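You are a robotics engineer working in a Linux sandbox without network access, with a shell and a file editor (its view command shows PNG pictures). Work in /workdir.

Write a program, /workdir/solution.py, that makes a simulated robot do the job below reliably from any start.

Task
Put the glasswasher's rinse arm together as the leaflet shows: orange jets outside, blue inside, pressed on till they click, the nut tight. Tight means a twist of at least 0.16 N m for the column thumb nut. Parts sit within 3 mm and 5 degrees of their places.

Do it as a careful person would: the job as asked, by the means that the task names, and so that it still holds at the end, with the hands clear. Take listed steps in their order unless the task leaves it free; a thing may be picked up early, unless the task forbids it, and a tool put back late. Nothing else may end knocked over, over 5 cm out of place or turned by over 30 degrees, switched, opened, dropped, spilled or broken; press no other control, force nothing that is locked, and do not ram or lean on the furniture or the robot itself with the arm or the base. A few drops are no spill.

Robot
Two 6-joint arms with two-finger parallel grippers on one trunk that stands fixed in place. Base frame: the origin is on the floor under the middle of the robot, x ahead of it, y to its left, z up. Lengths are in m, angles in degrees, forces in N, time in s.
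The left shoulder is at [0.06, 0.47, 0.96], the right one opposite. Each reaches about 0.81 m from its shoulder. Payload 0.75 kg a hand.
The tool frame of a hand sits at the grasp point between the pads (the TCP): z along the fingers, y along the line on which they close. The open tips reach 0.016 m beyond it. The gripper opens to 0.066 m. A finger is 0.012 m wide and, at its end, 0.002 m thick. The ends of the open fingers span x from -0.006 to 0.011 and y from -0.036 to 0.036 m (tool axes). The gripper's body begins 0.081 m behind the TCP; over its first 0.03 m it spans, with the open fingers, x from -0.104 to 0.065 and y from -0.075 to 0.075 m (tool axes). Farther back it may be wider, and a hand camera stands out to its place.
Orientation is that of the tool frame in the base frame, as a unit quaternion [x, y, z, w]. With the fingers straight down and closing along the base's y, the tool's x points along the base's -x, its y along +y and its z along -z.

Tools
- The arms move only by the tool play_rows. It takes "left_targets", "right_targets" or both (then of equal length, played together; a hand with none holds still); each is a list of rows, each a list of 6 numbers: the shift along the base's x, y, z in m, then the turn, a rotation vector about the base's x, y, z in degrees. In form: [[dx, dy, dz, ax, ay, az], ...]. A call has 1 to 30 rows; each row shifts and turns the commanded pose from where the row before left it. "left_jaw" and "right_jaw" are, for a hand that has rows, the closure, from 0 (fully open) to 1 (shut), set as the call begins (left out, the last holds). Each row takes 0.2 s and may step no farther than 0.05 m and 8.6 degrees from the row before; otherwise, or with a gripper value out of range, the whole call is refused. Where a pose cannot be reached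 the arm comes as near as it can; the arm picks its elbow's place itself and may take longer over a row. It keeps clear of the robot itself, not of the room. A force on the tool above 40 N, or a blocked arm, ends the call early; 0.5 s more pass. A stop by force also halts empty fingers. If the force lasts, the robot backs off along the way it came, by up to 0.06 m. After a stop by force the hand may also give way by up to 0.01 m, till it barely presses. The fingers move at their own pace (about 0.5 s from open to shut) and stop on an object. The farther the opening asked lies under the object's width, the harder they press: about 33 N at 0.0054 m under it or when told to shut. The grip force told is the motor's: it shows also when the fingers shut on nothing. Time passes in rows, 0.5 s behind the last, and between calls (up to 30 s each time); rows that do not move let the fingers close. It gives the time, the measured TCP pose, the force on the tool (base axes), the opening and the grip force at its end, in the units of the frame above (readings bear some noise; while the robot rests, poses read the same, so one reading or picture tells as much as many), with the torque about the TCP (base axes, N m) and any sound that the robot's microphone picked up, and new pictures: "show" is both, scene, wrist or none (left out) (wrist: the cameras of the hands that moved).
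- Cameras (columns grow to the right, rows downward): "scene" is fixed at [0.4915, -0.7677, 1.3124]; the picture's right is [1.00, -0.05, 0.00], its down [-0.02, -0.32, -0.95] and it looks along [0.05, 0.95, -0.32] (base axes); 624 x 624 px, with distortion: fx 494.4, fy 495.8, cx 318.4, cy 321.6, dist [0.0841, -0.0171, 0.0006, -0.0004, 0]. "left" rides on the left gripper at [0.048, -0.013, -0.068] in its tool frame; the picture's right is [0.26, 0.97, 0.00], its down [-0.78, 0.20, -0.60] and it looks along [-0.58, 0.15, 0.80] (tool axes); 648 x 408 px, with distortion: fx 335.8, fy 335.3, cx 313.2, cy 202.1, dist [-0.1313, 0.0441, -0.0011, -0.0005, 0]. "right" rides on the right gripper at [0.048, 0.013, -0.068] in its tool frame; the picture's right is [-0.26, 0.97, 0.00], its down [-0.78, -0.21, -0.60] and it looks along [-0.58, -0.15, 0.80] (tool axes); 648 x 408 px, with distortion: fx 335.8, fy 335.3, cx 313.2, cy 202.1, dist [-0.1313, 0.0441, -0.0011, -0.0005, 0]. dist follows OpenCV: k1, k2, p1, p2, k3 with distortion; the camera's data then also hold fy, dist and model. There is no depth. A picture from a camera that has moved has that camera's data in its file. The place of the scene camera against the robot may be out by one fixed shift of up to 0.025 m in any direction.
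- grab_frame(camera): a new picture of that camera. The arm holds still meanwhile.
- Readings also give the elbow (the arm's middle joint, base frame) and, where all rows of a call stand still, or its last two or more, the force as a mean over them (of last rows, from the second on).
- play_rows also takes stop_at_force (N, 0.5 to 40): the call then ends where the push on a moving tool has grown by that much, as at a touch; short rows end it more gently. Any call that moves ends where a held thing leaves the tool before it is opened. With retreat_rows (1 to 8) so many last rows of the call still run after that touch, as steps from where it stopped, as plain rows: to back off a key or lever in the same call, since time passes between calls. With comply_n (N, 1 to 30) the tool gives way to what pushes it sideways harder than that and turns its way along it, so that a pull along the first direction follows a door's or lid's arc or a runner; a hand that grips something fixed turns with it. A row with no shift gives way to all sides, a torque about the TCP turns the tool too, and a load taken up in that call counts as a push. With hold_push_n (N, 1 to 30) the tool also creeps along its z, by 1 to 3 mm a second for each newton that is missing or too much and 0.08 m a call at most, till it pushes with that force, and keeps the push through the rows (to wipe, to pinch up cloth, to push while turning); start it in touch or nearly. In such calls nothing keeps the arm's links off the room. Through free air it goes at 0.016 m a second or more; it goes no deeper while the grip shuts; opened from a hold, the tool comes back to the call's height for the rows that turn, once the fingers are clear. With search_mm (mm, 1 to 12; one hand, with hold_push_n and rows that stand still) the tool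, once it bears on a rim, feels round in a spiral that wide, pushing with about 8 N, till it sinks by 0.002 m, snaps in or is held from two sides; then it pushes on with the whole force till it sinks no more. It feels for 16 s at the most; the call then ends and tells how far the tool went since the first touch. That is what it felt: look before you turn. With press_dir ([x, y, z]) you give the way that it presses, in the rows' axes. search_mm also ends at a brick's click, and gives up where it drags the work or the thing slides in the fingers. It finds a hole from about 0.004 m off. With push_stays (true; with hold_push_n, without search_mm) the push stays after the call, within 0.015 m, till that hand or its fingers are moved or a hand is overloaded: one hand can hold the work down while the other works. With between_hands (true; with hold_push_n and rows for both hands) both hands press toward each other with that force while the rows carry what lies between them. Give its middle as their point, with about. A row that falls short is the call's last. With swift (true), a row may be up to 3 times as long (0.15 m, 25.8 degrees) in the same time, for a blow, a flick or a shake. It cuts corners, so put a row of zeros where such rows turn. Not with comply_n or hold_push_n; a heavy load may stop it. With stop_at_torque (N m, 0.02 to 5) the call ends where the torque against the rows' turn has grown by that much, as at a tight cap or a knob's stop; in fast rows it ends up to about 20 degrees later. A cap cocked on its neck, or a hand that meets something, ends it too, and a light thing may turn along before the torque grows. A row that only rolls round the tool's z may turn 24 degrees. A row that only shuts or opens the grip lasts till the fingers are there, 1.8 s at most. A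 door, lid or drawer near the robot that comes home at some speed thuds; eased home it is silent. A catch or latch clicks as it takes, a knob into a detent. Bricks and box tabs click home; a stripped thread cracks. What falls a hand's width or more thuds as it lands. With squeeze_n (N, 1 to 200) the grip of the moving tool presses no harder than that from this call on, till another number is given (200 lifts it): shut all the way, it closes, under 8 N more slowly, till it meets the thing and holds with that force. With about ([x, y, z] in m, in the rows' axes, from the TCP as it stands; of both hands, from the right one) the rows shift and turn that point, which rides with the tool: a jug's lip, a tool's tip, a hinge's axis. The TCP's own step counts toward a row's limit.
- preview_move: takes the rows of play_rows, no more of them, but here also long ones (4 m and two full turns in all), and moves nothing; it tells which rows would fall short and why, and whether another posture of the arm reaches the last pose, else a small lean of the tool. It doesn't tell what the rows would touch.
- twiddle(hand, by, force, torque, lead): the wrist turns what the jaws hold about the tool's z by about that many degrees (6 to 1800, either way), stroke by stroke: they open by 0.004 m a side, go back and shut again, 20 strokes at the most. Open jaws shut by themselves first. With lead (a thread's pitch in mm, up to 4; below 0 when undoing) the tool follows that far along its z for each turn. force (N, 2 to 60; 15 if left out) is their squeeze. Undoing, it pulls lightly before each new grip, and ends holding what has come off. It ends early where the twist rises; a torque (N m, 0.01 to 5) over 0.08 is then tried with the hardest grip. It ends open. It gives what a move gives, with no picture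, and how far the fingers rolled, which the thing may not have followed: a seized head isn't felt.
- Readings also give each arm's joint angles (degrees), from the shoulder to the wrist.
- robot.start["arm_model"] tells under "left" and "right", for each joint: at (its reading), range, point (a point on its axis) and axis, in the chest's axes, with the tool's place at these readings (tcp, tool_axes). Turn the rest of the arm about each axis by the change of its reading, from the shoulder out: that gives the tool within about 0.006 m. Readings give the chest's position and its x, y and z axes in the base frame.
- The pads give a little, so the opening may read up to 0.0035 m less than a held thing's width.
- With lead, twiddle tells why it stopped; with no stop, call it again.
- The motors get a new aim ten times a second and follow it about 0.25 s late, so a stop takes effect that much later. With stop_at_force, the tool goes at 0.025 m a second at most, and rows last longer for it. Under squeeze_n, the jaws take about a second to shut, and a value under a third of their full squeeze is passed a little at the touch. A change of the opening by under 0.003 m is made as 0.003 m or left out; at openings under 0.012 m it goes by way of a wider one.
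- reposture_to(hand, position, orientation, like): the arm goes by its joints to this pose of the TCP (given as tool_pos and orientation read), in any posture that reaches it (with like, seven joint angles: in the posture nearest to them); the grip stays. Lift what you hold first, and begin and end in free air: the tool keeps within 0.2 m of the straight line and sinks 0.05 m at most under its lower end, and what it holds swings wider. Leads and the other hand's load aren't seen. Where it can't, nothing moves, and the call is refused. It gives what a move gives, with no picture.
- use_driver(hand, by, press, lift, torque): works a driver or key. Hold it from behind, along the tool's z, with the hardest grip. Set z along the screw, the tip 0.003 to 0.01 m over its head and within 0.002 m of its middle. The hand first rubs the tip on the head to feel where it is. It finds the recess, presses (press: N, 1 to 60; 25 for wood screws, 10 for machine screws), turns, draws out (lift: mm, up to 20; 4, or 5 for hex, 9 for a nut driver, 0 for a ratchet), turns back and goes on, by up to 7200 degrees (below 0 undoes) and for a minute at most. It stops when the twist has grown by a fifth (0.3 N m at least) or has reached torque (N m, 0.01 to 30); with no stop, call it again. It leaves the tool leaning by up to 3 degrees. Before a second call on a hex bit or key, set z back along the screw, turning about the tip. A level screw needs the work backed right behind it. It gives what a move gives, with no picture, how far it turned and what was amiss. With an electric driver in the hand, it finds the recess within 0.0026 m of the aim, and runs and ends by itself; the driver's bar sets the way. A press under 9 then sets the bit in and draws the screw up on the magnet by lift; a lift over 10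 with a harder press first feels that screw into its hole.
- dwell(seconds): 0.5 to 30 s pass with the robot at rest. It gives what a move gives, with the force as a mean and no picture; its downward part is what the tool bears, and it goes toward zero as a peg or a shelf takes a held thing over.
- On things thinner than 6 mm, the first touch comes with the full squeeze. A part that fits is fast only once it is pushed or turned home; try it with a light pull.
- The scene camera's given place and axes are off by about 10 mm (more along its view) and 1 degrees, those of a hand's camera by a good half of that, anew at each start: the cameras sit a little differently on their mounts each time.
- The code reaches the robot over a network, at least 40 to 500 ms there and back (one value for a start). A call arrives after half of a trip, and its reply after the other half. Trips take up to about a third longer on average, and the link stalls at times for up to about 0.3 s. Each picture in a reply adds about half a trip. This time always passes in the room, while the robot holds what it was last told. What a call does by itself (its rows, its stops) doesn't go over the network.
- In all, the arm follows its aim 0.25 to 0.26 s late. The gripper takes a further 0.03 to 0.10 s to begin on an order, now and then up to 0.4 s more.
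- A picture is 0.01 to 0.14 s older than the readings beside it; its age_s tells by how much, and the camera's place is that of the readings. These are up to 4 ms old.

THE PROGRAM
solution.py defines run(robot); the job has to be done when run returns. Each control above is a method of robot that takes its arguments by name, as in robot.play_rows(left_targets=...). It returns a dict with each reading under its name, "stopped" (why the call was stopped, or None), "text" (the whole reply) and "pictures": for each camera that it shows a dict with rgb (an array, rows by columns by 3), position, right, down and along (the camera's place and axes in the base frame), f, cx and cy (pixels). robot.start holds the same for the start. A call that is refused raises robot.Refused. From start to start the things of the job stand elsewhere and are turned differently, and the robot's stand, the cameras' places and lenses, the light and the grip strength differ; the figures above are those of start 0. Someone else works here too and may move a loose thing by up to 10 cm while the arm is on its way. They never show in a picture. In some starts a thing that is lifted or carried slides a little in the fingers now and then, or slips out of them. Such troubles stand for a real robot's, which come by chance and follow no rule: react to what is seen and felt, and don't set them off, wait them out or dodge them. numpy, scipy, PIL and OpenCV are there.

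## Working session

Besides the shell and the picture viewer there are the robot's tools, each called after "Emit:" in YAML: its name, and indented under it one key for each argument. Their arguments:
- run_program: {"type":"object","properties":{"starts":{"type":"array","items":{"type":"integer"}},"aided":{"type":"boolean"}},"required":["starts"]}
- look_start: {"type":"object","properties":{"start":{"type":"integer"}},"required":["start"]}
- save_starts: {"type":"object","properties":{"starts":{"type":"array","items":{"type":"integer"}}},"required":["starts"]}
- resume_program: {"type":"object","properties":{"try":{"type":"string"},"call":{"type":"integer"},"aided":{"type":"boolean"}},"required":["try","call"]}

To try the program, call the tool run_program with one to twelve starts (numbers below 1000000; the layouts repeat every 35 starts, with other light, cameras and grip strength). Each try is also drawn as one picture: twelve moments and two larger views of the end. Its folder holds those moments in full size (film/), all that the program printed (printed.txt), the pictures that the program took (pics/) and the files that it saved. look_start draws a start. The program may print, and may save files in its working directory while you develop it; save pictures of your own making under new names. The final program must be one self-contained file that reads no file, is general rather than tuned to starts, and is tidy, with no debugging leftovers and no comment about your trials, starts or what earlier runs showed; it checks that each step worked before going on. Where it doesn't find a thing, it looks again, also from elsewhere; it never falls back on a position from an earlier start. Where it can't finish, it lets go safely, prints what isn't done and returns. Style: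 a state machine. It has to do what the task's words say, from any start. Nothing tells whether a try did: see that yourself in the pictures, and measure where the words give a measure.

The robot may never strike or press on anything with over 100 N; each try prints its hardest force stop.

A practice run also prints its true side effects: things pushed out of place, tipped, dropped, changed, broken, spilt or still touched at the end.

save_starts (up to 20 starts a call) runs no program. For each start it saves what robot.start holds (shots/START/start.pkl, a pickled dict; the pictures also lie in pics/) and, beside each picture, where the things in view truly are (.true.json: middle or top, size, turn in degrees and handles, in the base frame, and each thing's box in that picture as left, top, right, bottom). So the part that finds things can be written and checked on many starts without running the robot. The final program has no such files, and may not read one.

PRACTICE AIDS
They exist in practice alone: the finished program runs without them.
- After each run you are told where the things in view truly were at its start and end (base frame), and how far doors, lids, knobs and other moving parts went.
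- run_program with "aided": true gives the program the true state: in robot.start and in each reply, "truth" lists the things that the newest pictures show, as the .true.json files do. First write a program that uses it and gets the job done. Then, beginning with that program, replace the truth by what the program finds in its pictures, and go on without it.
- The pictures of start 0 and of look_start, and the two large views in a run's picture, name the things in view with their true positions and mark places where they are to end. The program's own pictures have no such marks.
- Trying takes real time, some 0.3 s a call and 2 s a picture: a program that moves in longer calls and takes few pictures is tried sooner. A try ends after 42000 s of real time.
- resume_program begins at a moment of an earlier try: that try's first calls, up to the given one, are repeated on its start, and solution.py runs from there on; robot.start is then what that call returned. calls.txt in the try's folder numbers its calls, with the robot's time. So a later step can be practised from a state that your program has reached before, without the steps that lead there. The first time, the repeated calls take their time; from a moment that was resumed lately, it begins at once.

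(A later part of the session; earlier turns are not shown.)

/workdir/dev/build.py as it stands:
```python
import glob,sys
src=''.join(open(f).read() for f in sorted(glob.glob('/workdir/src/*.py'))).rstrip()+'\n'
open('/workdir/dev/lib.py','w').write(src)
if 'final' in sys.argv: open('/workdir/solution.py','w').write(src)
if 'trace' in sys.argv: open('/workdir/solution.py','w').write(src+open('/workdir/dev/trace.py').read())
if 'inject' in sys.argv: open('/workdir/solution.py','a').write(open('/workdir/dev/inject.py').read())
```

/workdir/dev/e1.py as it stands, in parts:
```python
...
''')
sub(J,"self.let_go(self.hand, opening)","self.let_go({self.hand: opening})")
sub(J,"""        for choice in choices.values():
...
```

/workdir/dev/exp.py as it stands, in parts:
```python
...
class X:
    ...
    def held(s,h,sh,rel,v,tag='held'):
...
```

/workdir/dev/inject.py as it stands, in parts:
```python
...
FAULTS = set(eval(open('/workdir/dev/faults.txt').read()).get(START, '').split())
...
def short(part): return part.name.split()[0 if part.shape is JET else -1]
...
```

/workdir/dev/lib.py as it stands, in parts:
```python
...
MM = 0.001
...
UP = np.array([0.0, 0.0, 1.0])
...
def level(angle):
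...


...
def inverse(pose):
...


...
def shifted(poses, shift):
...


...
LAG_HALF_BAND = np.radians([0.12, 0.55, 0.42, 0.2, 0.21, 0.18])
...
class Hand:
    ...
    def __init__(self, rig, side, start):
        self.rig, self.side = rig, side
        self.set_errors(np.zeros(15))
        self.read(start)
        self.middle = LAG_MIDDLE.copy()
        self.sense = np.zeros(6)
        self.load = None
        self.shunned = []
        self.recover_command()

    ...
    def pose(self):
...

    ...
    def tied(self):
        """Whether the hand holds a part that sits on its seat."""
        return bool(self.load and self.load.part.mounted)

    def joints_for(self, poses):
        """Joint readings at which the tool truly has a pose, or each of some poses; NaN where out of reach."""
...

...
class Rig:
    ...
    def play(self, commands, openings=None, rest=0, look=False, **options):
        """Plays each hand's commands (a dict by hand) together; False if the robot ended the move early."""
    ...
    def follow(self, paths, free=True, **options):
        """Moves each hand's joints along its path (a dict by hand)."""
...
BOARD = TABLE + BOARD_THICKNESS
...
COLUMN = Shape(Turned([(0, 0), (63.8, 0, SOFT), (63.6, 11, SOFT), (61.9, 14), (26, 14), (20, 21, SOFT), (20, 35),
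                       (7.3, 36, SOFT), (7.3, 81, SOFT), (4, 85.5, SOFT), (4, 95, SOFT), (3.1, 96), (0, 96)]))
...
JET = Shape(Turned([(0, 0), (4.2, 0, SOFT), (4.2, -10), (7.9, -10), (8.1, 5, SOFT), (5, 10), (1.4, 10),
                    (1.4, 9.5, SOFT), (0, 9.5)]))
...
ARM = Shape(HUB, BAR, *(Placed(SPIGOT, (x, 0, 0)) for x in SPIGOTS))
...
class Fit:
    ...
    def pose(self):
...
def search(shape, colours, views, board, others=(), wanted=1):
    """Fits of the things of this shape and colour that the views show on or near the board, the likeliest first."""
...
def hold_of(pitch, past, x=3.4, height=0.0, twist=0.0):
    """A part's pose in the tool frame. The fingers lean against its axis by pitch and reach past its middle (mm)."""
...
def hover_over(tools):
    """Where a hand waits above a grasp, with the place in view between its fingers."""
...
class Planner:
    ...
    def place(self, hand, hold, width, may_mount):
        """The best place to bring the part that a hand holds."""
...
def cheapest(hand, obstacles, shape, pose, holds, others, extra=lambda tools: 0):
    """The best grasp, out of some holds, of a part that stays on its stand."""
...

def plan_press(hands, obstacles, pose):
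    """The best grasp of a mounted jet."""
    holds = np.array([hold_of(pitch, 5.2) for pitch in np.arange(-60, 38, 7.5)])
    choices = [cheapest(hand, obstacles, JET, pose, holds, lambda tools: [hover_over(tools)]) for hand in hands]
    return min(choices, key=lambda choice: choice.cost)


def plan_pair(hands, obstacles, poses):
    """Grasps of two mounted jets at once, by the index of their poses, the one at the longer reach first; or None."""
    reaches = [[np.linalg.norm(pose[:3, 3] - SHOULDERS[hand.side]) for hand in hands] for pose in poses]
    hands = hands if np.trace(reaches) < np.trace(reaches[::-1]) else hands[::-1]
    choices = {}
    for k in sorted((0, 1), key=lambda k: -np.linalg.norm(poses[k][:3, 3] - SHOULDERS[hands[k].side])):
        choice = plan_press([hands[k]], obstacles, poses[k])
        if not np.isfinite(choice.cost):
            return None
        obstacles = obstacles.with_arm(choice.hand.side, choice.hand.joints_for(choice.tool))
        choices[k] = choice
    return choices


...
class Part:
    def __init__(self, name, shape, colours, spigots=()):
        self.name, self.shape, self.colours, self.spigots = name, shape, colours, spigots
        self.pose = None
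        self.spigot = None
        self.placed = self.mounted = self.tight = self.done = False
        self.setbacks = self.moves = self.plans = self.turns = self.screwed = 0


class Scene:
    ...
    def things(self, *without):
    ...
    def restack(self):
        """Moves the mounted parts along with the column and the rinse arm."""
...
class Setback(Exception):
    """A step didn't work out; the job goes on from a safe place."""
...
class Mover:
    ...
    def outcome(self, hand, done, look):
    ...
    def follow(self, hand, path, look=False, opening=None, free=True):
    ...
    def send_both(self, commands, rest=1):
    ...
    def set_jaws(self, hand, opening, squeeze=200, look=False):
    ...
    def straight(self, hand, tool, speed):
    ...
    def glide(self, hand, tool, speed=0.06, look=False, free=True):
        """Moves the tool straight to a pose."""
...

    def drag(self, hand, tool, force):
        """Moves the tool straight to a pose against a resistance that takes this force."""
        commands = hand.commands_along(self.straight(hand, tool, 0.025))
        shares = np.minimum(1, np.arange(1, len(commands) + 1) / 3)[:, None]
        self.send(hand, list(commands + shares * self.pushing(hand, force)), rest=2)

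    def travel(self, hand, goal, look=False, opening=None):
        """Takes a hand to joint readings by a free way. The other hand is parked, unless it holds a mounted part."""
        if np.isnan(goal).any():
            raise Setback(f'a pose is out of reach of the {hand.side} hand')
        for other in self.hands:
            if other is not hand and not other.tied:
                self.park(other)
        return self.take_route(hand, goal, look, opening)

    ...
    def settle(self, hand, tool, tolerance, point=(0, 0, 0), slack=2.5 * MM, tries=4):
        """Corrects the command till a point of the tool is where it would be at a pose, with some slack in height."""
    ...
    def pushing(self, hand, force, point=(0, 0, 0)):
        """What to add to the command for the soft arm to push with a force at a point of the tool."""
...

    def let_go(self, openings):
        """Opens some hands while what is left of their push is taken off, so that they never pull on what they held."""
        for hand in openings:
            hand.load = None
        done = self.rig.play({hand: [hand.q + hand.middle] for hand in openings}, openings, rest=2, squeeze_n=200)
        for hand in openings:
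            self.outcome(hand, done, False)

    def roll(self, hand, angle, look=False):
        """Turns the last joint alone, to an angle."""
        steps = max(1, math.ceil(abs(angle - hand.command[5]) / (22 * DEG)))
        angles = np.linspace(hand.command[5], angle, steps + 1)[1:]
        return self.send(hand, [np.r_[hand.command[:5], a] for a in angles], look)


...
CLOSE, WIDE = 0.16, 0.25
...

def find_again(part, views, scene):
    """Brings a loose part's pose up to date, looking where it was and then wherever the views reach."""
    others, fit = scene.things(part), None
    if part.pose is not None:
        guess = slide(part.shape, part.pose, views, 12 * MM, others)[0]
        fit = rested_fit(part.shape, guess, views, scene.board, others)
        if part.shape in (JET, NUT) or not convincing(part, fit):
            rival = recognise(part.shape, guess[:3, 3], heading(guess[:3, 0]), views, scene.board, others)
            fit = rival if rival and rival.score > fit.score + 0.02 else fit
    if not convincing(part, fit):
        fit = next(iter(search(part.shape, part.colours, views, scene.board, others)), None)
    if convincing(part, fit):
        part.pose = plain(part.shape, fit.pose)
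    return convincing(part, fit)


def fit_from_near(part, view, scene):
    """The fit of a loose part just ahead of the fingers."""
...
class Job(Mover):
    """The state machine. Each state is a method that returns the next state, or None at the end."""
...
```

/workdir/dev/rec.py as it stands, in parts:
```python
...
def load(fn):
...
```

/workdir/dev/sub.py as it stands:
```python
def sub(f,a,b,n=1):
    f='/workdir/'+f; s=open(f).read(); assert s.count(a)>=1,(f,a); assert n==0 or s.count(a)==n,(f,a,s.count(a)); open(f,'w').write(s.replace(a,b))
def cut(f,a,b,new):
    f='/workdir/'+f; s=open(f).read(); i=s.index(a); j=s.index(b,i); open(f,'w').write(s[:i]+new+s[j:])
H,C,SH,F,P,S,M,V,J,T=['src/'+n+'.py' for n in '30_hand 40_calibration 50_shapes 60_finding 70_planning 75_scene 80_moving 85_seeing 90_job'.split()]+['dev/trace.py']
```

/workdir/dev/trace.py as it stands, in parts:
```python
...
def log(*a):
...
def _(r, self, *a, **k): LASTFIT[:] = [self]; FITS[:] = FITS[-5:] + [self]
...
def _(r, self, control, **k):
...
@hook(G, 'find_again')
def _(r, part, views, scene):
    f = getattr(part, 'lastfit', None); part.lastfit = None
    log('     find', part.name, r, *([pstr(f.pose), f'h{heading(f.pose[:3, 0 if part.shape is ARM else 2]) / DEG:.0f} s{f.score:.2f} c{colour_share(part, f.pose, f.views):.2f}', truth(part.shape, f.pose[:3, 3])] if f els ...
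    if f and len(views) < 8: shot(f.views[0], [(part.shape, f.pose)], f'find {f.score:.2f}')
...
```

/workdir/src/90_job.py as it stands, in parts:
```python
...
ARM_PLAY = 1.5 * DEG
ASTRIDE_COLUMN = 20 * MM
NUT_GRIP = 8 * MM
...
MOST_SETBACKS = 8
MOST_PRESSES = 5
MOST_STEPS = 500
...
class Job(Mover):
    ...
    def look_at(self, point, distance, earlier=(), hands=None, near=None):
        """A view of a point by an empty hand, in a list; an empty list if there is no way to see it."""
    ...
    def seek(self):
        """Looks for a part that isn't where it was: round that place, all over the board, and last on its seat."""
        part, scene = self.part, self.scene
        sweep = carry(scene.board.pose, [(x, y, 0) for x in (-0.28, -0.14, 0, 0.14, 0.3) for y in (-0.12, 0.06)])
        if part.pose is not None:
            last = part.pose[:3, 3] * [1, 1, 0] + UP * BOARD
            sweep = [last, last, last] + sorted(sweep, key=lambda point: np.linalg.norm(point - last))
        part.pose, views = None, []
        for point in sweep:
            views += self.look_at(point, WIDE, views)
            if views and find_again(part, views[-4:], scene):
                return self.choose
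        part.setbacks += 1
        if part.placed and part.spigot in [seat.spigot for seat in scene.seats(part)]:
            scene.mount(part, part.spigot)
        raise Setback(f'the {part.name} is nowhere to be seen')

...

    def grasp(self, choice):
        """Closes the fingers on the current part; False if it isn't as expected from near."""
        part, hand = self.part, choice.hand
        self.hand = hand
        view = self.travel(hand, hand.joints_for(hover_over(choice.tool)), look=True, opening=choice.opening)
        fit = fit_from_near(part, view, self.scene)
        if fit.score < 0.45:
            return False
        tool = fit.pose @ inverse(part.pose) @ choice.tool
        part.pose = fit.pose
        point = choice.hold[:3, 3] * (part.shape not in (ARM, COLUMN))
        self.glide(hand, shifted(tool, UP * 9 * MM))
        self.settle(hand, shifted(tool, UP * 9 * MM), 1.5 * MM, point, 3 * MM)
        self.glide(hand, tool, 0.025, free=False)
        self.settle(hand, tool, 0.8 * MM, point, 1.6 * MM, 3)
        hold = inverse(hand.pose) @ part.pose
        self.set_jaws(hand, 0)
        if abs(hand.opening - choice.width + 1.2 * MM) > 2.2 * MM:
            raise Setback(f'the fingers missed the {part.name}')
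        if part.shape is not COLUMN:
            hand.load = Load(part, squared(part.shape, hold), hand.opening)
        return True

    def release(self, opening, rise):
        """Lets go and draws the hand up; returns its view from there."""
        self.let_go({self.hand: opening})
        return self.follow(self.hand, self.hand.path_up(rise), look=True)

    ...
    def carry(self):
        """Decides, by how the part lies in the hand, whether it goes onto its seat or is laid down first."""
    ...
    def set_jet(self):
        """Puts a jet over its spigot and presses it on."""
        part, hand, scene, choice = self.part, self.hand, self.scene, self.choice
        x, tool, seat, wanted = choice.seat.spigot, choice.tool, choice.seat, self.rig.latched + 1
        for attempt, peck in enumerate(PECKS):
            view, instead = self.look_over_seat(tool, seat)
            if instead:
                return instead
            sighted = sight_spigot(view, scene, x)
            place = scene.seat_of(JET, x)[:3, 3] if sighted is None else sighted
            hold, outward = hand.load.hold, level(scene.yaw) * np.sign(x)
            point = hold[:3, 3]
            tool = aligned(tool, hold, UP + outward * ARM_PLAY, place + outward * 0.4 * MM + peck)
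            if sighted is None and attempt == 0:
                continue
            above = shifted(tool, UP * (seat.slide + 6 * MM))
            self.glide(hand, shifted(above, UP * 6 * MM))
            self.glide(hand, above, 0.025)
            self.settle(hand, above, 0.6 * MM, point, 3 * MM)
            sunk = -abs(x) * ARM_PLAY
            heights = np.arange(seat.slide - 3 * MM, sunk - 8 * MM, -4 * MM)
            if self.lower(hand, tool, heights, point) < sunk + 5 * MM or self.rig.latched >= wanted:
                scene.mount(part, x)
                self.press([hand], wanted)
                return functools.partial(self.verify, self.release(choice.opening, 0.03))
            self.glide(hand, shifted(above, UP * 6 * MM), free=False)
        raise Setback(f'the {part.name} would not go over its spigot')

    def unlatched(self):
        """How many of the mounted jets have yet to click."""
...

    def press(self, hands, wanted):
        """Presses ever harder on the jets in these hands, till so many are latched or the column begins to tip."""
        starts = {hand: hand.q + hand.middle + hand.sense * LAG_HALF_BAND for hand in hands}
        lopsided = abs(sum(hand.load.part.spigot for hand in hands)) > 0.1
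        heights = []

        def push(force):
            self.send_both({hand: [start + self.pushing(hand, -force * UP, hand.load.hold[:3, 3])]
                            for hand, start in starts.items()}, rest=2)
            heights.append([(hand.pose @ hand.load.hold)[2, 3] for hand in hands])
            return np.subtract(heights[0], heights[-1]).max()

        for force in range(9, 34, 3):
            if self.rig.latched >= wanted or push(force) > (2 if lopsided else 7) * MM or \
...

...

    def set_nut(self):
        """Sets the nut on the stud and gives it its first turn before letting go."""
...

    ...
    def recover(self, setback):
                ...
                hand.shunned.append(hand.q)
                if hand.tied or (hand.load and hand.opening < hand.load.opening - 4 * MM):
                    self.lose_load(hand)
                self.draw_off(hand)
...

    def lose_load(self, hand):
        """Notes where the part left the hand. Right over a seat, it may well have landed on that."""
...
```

```bash
cd /workdir && python - <<'EOF'
import re,glob,numpy as np,collections
att=collections.Counter(); rows=[]
for f in sorted(glob.glob('runs/02[4-6]_start*/log.txt')):
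    st=None; cur=[]
    def flush():
        if st and cur:
            att[len(cur)]+=1
            if len(cur)>1: print(f[5:8],f[14:-8],place[0],place[1],place[2],' '.join(cur))
    for l in open(f):
        if 'PLACE' in l:
            m=re.search(r'PLACE (\w+) .* hold p(\S+) .* seat (\S+)',l); pl=m and (m[1][0],m[2],m[3])
        if l.startswith('== '):
            flush(); st=l.startswith('== set_jet'); cur=[]; place=pl if st else None
        if st and 'settled' in l: s=l.split('settled')[1].strip()
        if st and 'lowered' in l: cur.append(l.split('lowered')[1].split(' of')[0].strip())
print(att)
EOF
```

```text
024 365 l -37 -0.065 [2.8 -2.4 7.9] [1.5 -0.8 0.5]
024 375 r -52 -0.125 [0.3 1.4 2.7] [-0.1 1.3 10.3] [1.1 2.0 4.1] [0.9 -0.9 6.2] [0.6 0.8 3.6] [0.7 0.9 -4.3]
024 383 r -52 -0.065 [0.6 1.4 7.4] [0.8 1.2 9.9] [0.3 0.9 7.8] [-1.0 0.4 7.5] [-0.4 0.7 7.4] [0.5 -0.2 5.9]
024 383 r -52 -0.065 [1.5 0.7 10.1] [0.7 0.9 7.8] [0.3 1.0 11.4] [-1.1 1.0 -0.5]
025 389 r -52 0.065 [-2.6 3.4 5.0] [-0.7 1.5 2.4]
026 411 l -52 -0.065 [0.0 -1.4 6.9] [2.2 -2.0 -0.5]
026 412 r -37 -0.125 [0.3 1.1 4.3] [-0.1 0.6 6.0] [0.2 1.8 7.0] [0.8 0.9 4.2] [0.7 1.8 7.4] [1.1 -0.8 6.3]
Counter({1: 111, 2: 3, 6: 3, 4: 1})
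```

```bash
cd /workdir && grep -E "^==|find white" runs/026_start417/log.txt | sed -n '14,60p' | grep -vE "False$" | cut -c1-120; grep -c "== seek" runs/026_start417/log.txt; echo; awk '/@@ FAULT turn_0/{f=1} /== look_closely blue/{if(f&&n++>0)exit} f' runs/026_start403/log.txt | grep -vE "^  File|^    [a-z~]|^TRACE|^Index|^$|^      +[~^]" | cut -c1-170 | head -24
```

```text
== look_closely white ring t=114 cpu=43
     find white ring False [354.8 140.1 929.5] t60.1 h-180 s0.62 c0.03   TRUE [506 793 916] y-96 t90
     find white ring False [419.0 92.8 924.2] t23.4 h158 s0.22 c1.00   TRUE [506 793 916] y-96 t90
== seek white ring t=126 cpu=48
     find white ring True [356.8 165.2 928.8] t90.0 h-1 s0.83 c0.49   TRUE [506 793 916] y-96 t90
== choose white ring t=182 cpu=60
== look_closely white ring t=182 cpu=60
     find white ring False [355.7 154.2 928.3] t87.5 h0 s0.62 c0.34   TRUE [506 793 916] y-96 t90
     find white ring False [355.5 165.6 928.7] t90.0 h-1 s0.40 c0.19   TRUE [506 793 916] y-96 t90
== seek white ring t=193 cpu=64
     find white ring True [354.5 155.3 929.5] t83.2 h0 s0.83 c0.37   TRUE [506 793 916] y-96 t90
== choose white ring t=198 cpu=65
== look_closely white ring t=198 cpu=65
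     find white ring False [358.3 155.8 928.7] t84.5 h-180 s0.59 c0.36   TRUE [506 793 916] y-96 t90
     find white ring False [347.1 157.3 930.6] t95.5 h0 s0.36 c0.06   TRUE [506 793 916] y-96 t90
== seek white ring t=216 cpu=69
     find white ring True [354.1 156.0 929.1] t96.5 h-180 s0.83 c0.39   TRUE [506 793 916] y-96 t90
== choose white ring t=227 cpu=70
== look_closely white ring t=227 cpu=70
     find white ring False [358.2 155.8 928.9] t84.7 h-180 s0.58 c0.36   TRUE [506 793 916] y-96 t90
     find white ring False [346.8 157.4 930.3] t84.7 h-180 s0.36 c0.06   TRUE [506 793 916] y-96 t90
== seek white ring t=244 cpu=73
     find white ring True [354.4 155.6 929.3] t83.1 h0 s0.82 c0.36   TRUE [506 793 916] y-96 t90
== choose white ring t=255 cpu=74
== look_closely white ring t=255 cpu=74
     find white ring False [358.3 155.9 928.8] t95.4 h0 s0.56 c0.36   TRUE [506 793 916] y-96 t90
     find white ring False [347.0 158.8 930.0] t84.6 h-180 s0.38 c0.05   TRUE [506 793 916] y-96 t90
== seek white ring t=272 cpu=78
     find white ring True [354.5 155.2 929.5] t96.3 h-180 s0.83 c0.38   TRUE [506 793 916] y-96 t90
== choose white ring t=284 cpu=79
== look_closely white ring t=284 cpu=79
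     find white ring False [358.1 155.6 928.8] t95.7 h0 s0.58 c0.36   TRUE [506 793 916] y-96 t90
     find white ring False [309.9 271.9 916.9] t90.0 h-2 s0.60 c0.18   TRUE [506 793 916] y-96 t90
== seek white ring t=301 cpu=83
     find white ring True [354.5 154.8 929.5] t83.9 h0 s0.72 c0.39   TRUE [506 793 916] y-96 t90
== choose white ring t=313 cpu=85
== look_closely white ring t=313 cpu=85
     find white ring False [358.1 155.8 928.6] t95.3 h0 s0.58 c0.36   TRUE [506 793 916] y-96 t90
     find white ring False [346.8 155.8 930.1] t84.7 h-180 s0.36 c0.06   TRUE [506 793 916] y-96 t90
== seek white ring t=330 cpu=88
53

@@ FAULT turn_0
     TURN (-15, 'left cost 0.8 hold p-0 at [403 126 961] yaw -95 pitch -0 open 58 q[-45 26 67 -2 84 46] seat None')
== turn_arm blue jet t=173 cpu=58
     near [403.0 127.3 961.1] t0.0 d [-0.2 0.8 0.2 0.0 0.0 -0.0] s0.69 n235   TRUE [405 123 973] y64 t0
  79 190s l glide     r4 [403.6 124.1 988.5] F[14 -14 2] w58.1   
  80 191s l settle    r2 [403.3 124.6 992.3] F[13 -15 4] w58.1   
     settled [0.6 0.7 -1.9]
  81 192s l glide     r2 [403.3 124.4 986.2] F[13 -14 3] w58.1   
  82 193s l settle    r2 [403.2 124.4 985.8] F[11 -10 0] w58.1   
     settled [0.5 0.5 0.6]
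  83 195s l set_jaws  r3 [402.8 124.4 986.0] F[13 -14 3] w40.7   
  84 196s l turn_arm  r4 [401.9 124.0 985.9] F[4 -4 2] w40.7   
  85 198s l let_go    r3 [402.0 123.9 985.8] F[1 -0 1] w57.8   
  86 199s l release   r5 [401.5 123.7 1029.6] F[-12 11 -6] w57.8   
== verify rinse arm t=199 cpu=59
     assembly True [402.7 126.6 913.0] t0.1 [402.9 126.5 913.0] y49.7 s0.75 n376   TRUE [405 122 960] y164 t0   TRUE [405 122 973] y49 t0
     inplace rinse arm True d [0.0 0.4 0.9] s0.74 n237 c0.98   TRUE [405 122 973] y49 t0
== choose rinse arm t=199 cpu=59
== look_closely blue jet t=199 cpu=59
     find blue jet True [497.2 -22.2 919.3] t90.0 h-87 s0.87 c1.00   TRUE [498 -27 920] y-178 t90
== pick blue jet t=210 cpu=60
     PICK right cost 4.3 hold p-52 at [497 -22 919] yaw 93 pitch 38 open 32 q[35 44 54 35 65 -70] seat None room 0
     near [497.3 -21.9 917.9] t90.0 d [0.2 0.3 -1.5 -0.0 0.0 -0.3] s0.84 n61   TRUE [498 -27 920] y-178 t90
  90 216s r glide     r4 [498.4 -26.5 937.3] F[3 0 5] w31.9   
```

```bash
cd /workdir && for s in 403 411 412; do grep -vE "^  File|^    [a-z~]|^TRACE|^Index|^$|^      +[~^]" runs/026_start$s/log.txt | awk '/@@ FAULT (hang|ease)|== ease_down/{f=1} /== choose/{f=0} f' | grep -E "@@|==|lowered|assembly|inplace" | cut -c1-175 | sed 's/\[[0-9. ]*\] t[0-9.]* \[[0-9. ]*\]//'; done
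```

```text
@@ FAULT ease_ring
== ease_down white ring t=115 cpu=45
     lowered [1.1 0.5 0.8] of [59.7 51.7 43.7 35.7 27.7 19.7 11.7 3.7 0.0]
== verify white ring t=131 cpu=45
     assembly True  y0.0 s0.75 n285   TRUE [405 122 960] y164 t0 
     inplace white ring True d [-0.2 -0.0 0.2] s0.83 n70 c0.87   TRUE [405 123 954] y158 t0
@@ FAULT hang_arm
     lowered [0.3 -0.7 30.3] of [41.2 34.2 28.2]
== verify rinse arm t=164 cpu=52
     assembly True  y64.6 s0.71 n407   TRUE [405 122 960] y164 t0   TRUE [405 123 973] y64 t0
     inplace rinse arm True d [0.4 -0.5 0.5] s0.75 n286 c0.97   TRUE [405 123 973] y64 t0
@@ FAULT ease_collar
== ease_down red collar t=597 cpu=83
     lowered [1.5 -0.5 1.9] of [21.9 13.9 5.9 0.0]
== verify red collar t=607 cpu=84
     assembly True  y48.0 s0.74 n394   TRUE [405 122 960] y164 t0   TRUE [405 122 973] y47 t0
     inplace red collar True d [0.3 -0.2 -0.2] s0.88 n71 c0.76   TRUE [406 122 991] y41 t0
@@ FAULT hang_arm
     lowered [0.4 0.4 29.4] of [41.2 34.2 28.2]
== verify rinse arm t=125 cpu=51
@@ FAULT ease_arm
== ease_down rinse arm t=125 cpu=51
     lowered [0.3 1.2 0.7] of [48.2 40.2 32.2 24.2 16.2 8.2 0.0]
== verify rinse arm t=139 cpu=51
     assembly True  y59.5 s0.68 n356   TRUE [462 186 960] y-120 t0   TRUE [463 185 973] y-120 t0
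     inplace rinse arm True d [0.2 -0.6 1.2] s0.74 n238 c0.99   TRUE [463 185 973] y-120 t0
@@ FAULT hang_ring
     lowered [-0.3 0.3 42.2] of [52.7 45.7 39.7]
== verify white ring t=106 cpu=45
     assembly True  y-0.0 s0.77 n305   TRUE [406 141 960] y-134 t0 
     inplace white ring True d [0.1 0.0 -0.4] s0.87 n72 c0.93   TRUE [406 141 954] y11 t0
@@ FAULT hang_arm
     lowered [-0.2 -1.0 28.8] of [41.2 34.2 28.2]
== verify rinse arm t=142 cpu=51
     assembly True  y46.5 s0.72 n423   TRUE [406 141 960] y-134 t0   TRUE [406 141 973] y47 t0
     inplace rinse arm True d [0.3 -0.5 0.4] s0.74 n302 c0.98   TRUE [406 141 973] y47 t0
@@ FAULT hang_collar
     lowered [0.5 -0.3 -0.1] of [14.9 7.9 1.9]
== verify red collar t=568 cpu=83
     assembly True  y58.3 s0.78 n279   TRUE [406 141 960] y-134 t0   TRUE [406 141 973] y59 t0
     inplace red collar True d [0.3 0.0 -0.8] s0.82 n69 c0.78   TRUE [405 141 991] y13 t180
```

```bash
cd /workdir/dev && cat > ed2.py <<'EOF'
from sub import *
# ---- hands that wait in place
sub(H, '''        self.load = None
        self.shunned = []''', '''        self.load = None
        self.posted = False
        self.shunned = []''')
sub(H, '''        """Whether the hand holds a part that sits on its seat."""
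        return bool(self.load and self.load.part.mounted)''', '''        """Whether the hand has to stay where it is: it waits over a jet, or holds a part that sits on its seat."""
        return self.posted or bool(self.load and self.load.part.mounted)''')
sub(M, '''The other hand is parked, unless it holds a mounted part."""''', '''The other hand is parked, unless it has to stay."""''')
sub(M, '''    def drag(self, hand, tool, force):''', '''    def glide_both(self, tools, speed):
        done = self.rig.follow({hand: self.straight(hand, tool, speed) for hand, tool in tools.items()}, free=False)
        for hand in tools:
            self.outcome(hand, done, False)

    def drag(self, hand, tool, force):''')
cut(M, '''    def let_go(self, openings):''', '''    def roll(self''', '''    def let_go(self, hand, opening):
        """Opens a hand while what is left of its push is taken off, so that it never pulls on what it held."""
        hand.load = None
        done = self.rig.play({hand: [hand.q + hand.middle]}, {hand: opening}, rest=2, squeeze_n=200)
        self.outcome(hand, done, False)

''')
sub(J, '''self.let_go({self.hand: opening})''', '''self.let_go(self.hand, opening)''')
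# ---- planning the press
cut(P, '''def plan_press(hands, obstacles, pose):''', '''def plan_pair(''', '''def plan_press(hands, obstacles, pose):
    """The best pose in which the shut fingers stand on top of a mounted jet, with the lower corner of their tips."""
    holds = np.array([hold_of(pitch, 0, np.interp(pitch, [-15, 15], [-0.5, 7.3]), JET.high / MM)
                      for pitch in np.arange(-52.5, 38, 7.5)])
    choices = [cheapest(hand, obstacles, JET, pose, holds, lambda tools: [hover_over(tools)]) for hand in hands]
    return min(choices, key=lambda choice: choice.cost)


''')
sub(P, '''"""Grasps of two mounted jets at once, by the index''', '''"""Presses on two mounted jets at once, by the index''')
# ---- approach / grasp
cut(J, '''    def grasp(self, choice):''', '''        point = choice.hold[:3, 3] * (part.shape not in (ARM, COLUMN))''', '''    def approach(self, choice):
        """Brings a hand over the current part; returns the tool's pose at it, or None if it isn't as expected."""
        part, hand = self.part, choice.hand
        self.hand = hand
        view = self.travel(hand, hand.joints_for(hover_over(choice.tool)), look=True, opening=choice.opening)
        fit = fit_from_near(part, view, self.scene)
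        if fit.score < 0.45:
            return None
        tool = fit.pose @ inverse(part.pose) @ choice.tool
        part.pose = fit.pose
        return tool

    def grasp(self, choice):
        """Closes the fingers on the current part; False if it isn't as expected from near."""
        part, hand, tool = self.part, choice.hand, self.approach(choice)
        if tool is None:
            return False
''')
sub(J, '''self.press([hand], wanted)''', '''self.press({hand: point}, wanted, GIVE[abs(x) > 0.1])''')
cut(J, '''    def press(self, hands, wanted):''', '''    def set_nut(self):''', '''    def press(self, points, wanted, give):
        """Presses ever harder with a point of one hand or both, till so many jets are latched or the work gives way."""
        starts = {hand: hand.q + hand.middle + hand.sense * LAG_HALF_BAND for hand in points}
        heights = []

        def push(force):
            self.send_both({hand: [starts[hand] + self.pushing(hand, -force * UP, point)]
                            for hand, point in points.items()}, rest=2)
            heights.append(np.mean([carry(hand.pose, point)[2] for hand, point in points.items()]))
            return heights[0] - heights[-1]

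        for force in range(9, 40, 3):
            if self.rig.latched >= wanted or push(force) > give or \\
                    max(np.linalg.norm(hand.force) for hand in points) > HARDEST_PRESS:
                break
        if len(heights) > 1:
            push(9)

    def press_home(self):
        """Presses with the fingertips on both jets of one colour at once, so that the column stays level."""
        scene, pairs = self.scene, self.scene.jets()
        jets = pairs[self.presses // 2 % len(pairs)]
        self.part = jets[self.presses % 2]
        self.presses += 1
        if self.presses > MOST_PRESSES:
            self.unheard, self.presses = self.unheard + self.unlatched(), 0
            return self.choose
        obstacles, tools, points = scene.obstacles(*jets), {}, {}
        choices = plan_pair(self.hands, obstacles, [jet.pose for jet in jets]) or \\
            {jets.index(self.part): plan_press(self.hands, obstacles, self.part.pose)}
        for index, choice in choices.items():
            self.part, hand = jets[index], choice.hand
            self.part.done = False
            tools[hand] = self.approach(choice) if np.isfinite(choice.cost) else None
            if tools[hand] is None:
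                raise Setback(f'no finger can be set on the {self.part.name}')
            points[hand], above = carry(choice.hold, UP * JET.high), shifted(tools[hand], UP * 7 * MM)
            self.set_jaws(hand, 0)
            self.glide(hand, shifted(above, UP * 5 * MM))
            self.glide(hand, above, 0.025)
            self.settle(hand, above, 0.7 * MM, points[hand], 3 * MM)
            hand.posted = True
        for depth in np.arange(0, 13 * MM, 4 * MM):
            self.glide_both({hand: shifted(tool, -UP * depth) for hand, tool in tools.items()}, 0.025)
            if np.mean([(hand.pose - tool)[2, 3] for hand, tool in tools.items()]) + depth > 2.5 * MM:
                break
        self.press(points, self.rig.latched + self.unlatched(), GIVE[len(tools) == 1])
        self.glide_both({hand: shifted(hand.pose, UP * 0.02) for hand in tools}, 0.06)
        for hand in tools:
            hand.posted = False
        scene.restack()
        if self.unlatched():
            raise Setback('a jet has not clicked')
        return self.choose

''')
sub(J, '''ASTRIDE_COLUMN = 20 * MM''', '''HARDEST_PRESS = 34
# How far a press may sink: where it is balanced, and where it would tip the column.
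GIVE = (7 * MM, 2 * MM)
ASTRIDE_COLUMN = 20 * MM''')
sub(J, '''                if hand.tied or (hand.load and hand.opening < hand.load.opening - 4 * MM):
                    self.lose_load(hand)''', '''                hand.posted = False
                if hand.load and (hand.tied or hand.opening < hand.load.opening - 4 * MM):
                    self.lose_load(hand)''')
# ---- seeking
cut(J, '''        if part.pose is not None:
            last = part.pose''', '''        if part.placed and''', '''        views, refuted = [], []
        if part.pose is not None:
            last = part.pose[:3, 3] * [1, 1, 0] + UP * BOARD
            sweep = [last, last, last] + sorted(sweep, key=lambda point: np.linalg.norm(point - last))
            refuted = [(part.shape, part.pose)] * (part.searches % 2)
        part.pose = None
        part.searches += 1
        for point in sweep if part.searches <= MOST_SEARCHES else ():
            views += self.look_at(point, WIDE, views)
            if views and find_again(part, views[-4:], scene, refuted):
                return self.choose
''')
sub(J, '''MOST_PRESSES = 5''', '''MOST_SEARCHES = 6
MOST_PRESSES = 5''')
sub(S, '''self.setbacks = self.moves = self.plans''', '''self.setbacks = self.searches = self.moves = self.plans''')
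sub(V, '''def find_again(part, views, scene):
    """Brings a loose part's pose up to date, looking where it was and then wherever the views reach."""
    others, fit = scene.things(part), None''', '''def find_again(part, views, scene, ignoring=()):
    """Brings a loose part's pose up to date, looking where it was and then wherever the views reach."""
    others, fit = [*scene.things(part), *ignoring], None''')
sub(T, '''def _(r, part, views, scene):
    f = getattr(part, 'lastfit\'''', '''def _(r, part, views, scene, ignoring=()):
    f = getattr(part, 'lastfit\'''')
EOF
python ed2.py && python build.py trace && sed -n '/    def seek/,/    def look_closely/p' ../src/90_job.py && python tplan.py 35 2 3 4 5 6 7 8 9 10 11 47 13 14 15 16 52 18 | grep -o -E "^[0-9]+|PAIR:[^ ]*" | tr '\n' ' '
```

```text
    def seek(self):
        """Looks for a part that isn't where it was: round that place, all over the board, and last on its seat."""
        part, scene = self.part, self.scene
        sweep = carry(scene.board.pose, [(x, y, 0) for x in (-0.28, -0.14, 0, 0.14, 0.3) for y in (-0.12, 0.06)])
        views, refuted = [], []
        if part.pose is not None:
            last = part.pose[:3, 3] * [1, 1, 0] + UP * BOARD
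            sweep = [last, last, last] + sorted(sweep, key=lambda point: np.linalg.norm(point - last))
            refuted = [(part.shape, part.pose)] * (part.searches % 2)
        part.pose = None
        part.searches += 1
        for point in sweep if part.searches <= MOST_SEARCHES else ():
            views += self.look_at(point, WIDE, views)
            if views and find_again(part, views[-4:], scene, refuted):
                return self.choose
        if part.placed and part.spigot in [seat.spigot for seat in scene.seats(part)]:
            scene.mount(part, part.spigot)
        raise Setback(f'the {part.name} is nowhere to be seen')

    def look_closely(self):
35 PAIR:R-45(3)L38(2) PAIR:R38(2)L-7(0) 2 PAIR:R38(2)L23(1) PAIR:R30(1)L-7(1) 3 PAIR:R-38(2)L-7(1) PAIR:R-30(1)L-7(1) 4 PAIR:R-45(3)L-15(1) PAIR:R30(1)L-23(1) 5 PAIR:R-30(1)L7(1) PAIR:R-15(1)L-7(1) 6 PAIR:R-38(2)L-7(1) PAIR:R-23(1)L15(1) 7 PAIR:R38(1)L-7(0) PAIR:R23(1)L-15(1) 8 PAIR:R-23(1)L15(1) PAIR:R-15(1)L-7(1) 9 PAIR:R-38(2)L-7(1) PAIR:R-30(1)L-15(1) 10 PAIR:R30(2)L-23(1) PAIR:R23(1)L-7(1) 11 PAIR:R-30(1)L15(1) PAIR:R-15(1)L-7(1) 47 PAIR:R-45(2)L-45(3) PAIR:R-38(2)L-7(0) 13 PAIR:!!NONE PAIR:R-52(4)L-7(0) 14 PAIR:R-52(2)L-0(1) PAIR:R-38(2)L-7(0) 15 PAIR:R30(1)L-15(1) PAIR:R-23(1)L-7(1) 16 PAIR:R-23(1)L23(1) PAIR:R-15(1)L-7(1) 52 PAIR:R-45(2)L23(1) PAIR:R-45(2)L-7(0) 18 PAIR:R-38(2)L-0(1) PAIR:R-23(1)L-7(1) 
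```

```bash
cd /workdir/dev && cat >> inject.py <<'EOF'
_press = Job.press
def press(self, points, wanted, give):
    if sys._getframe(1).f_code.co_name == 'set_jet' and 'skip_' + short(self.part) in FAULTS: return
    return _press(self, points, wanted, give)
Job.press = press
EOF
cat > faults.txt <<'EOF'
{**{s: 'skip_orange' for s in (456, 461, 463, 474, 475, 411)}, **{s: 'skip_orange skip_blue' for s in (468, 469, 476, 485, 486, 375)}}
EOF
python build.py trace inject && cd .. && python -c "import solution" && rm -f log.txt
```

```text
(no output)
```

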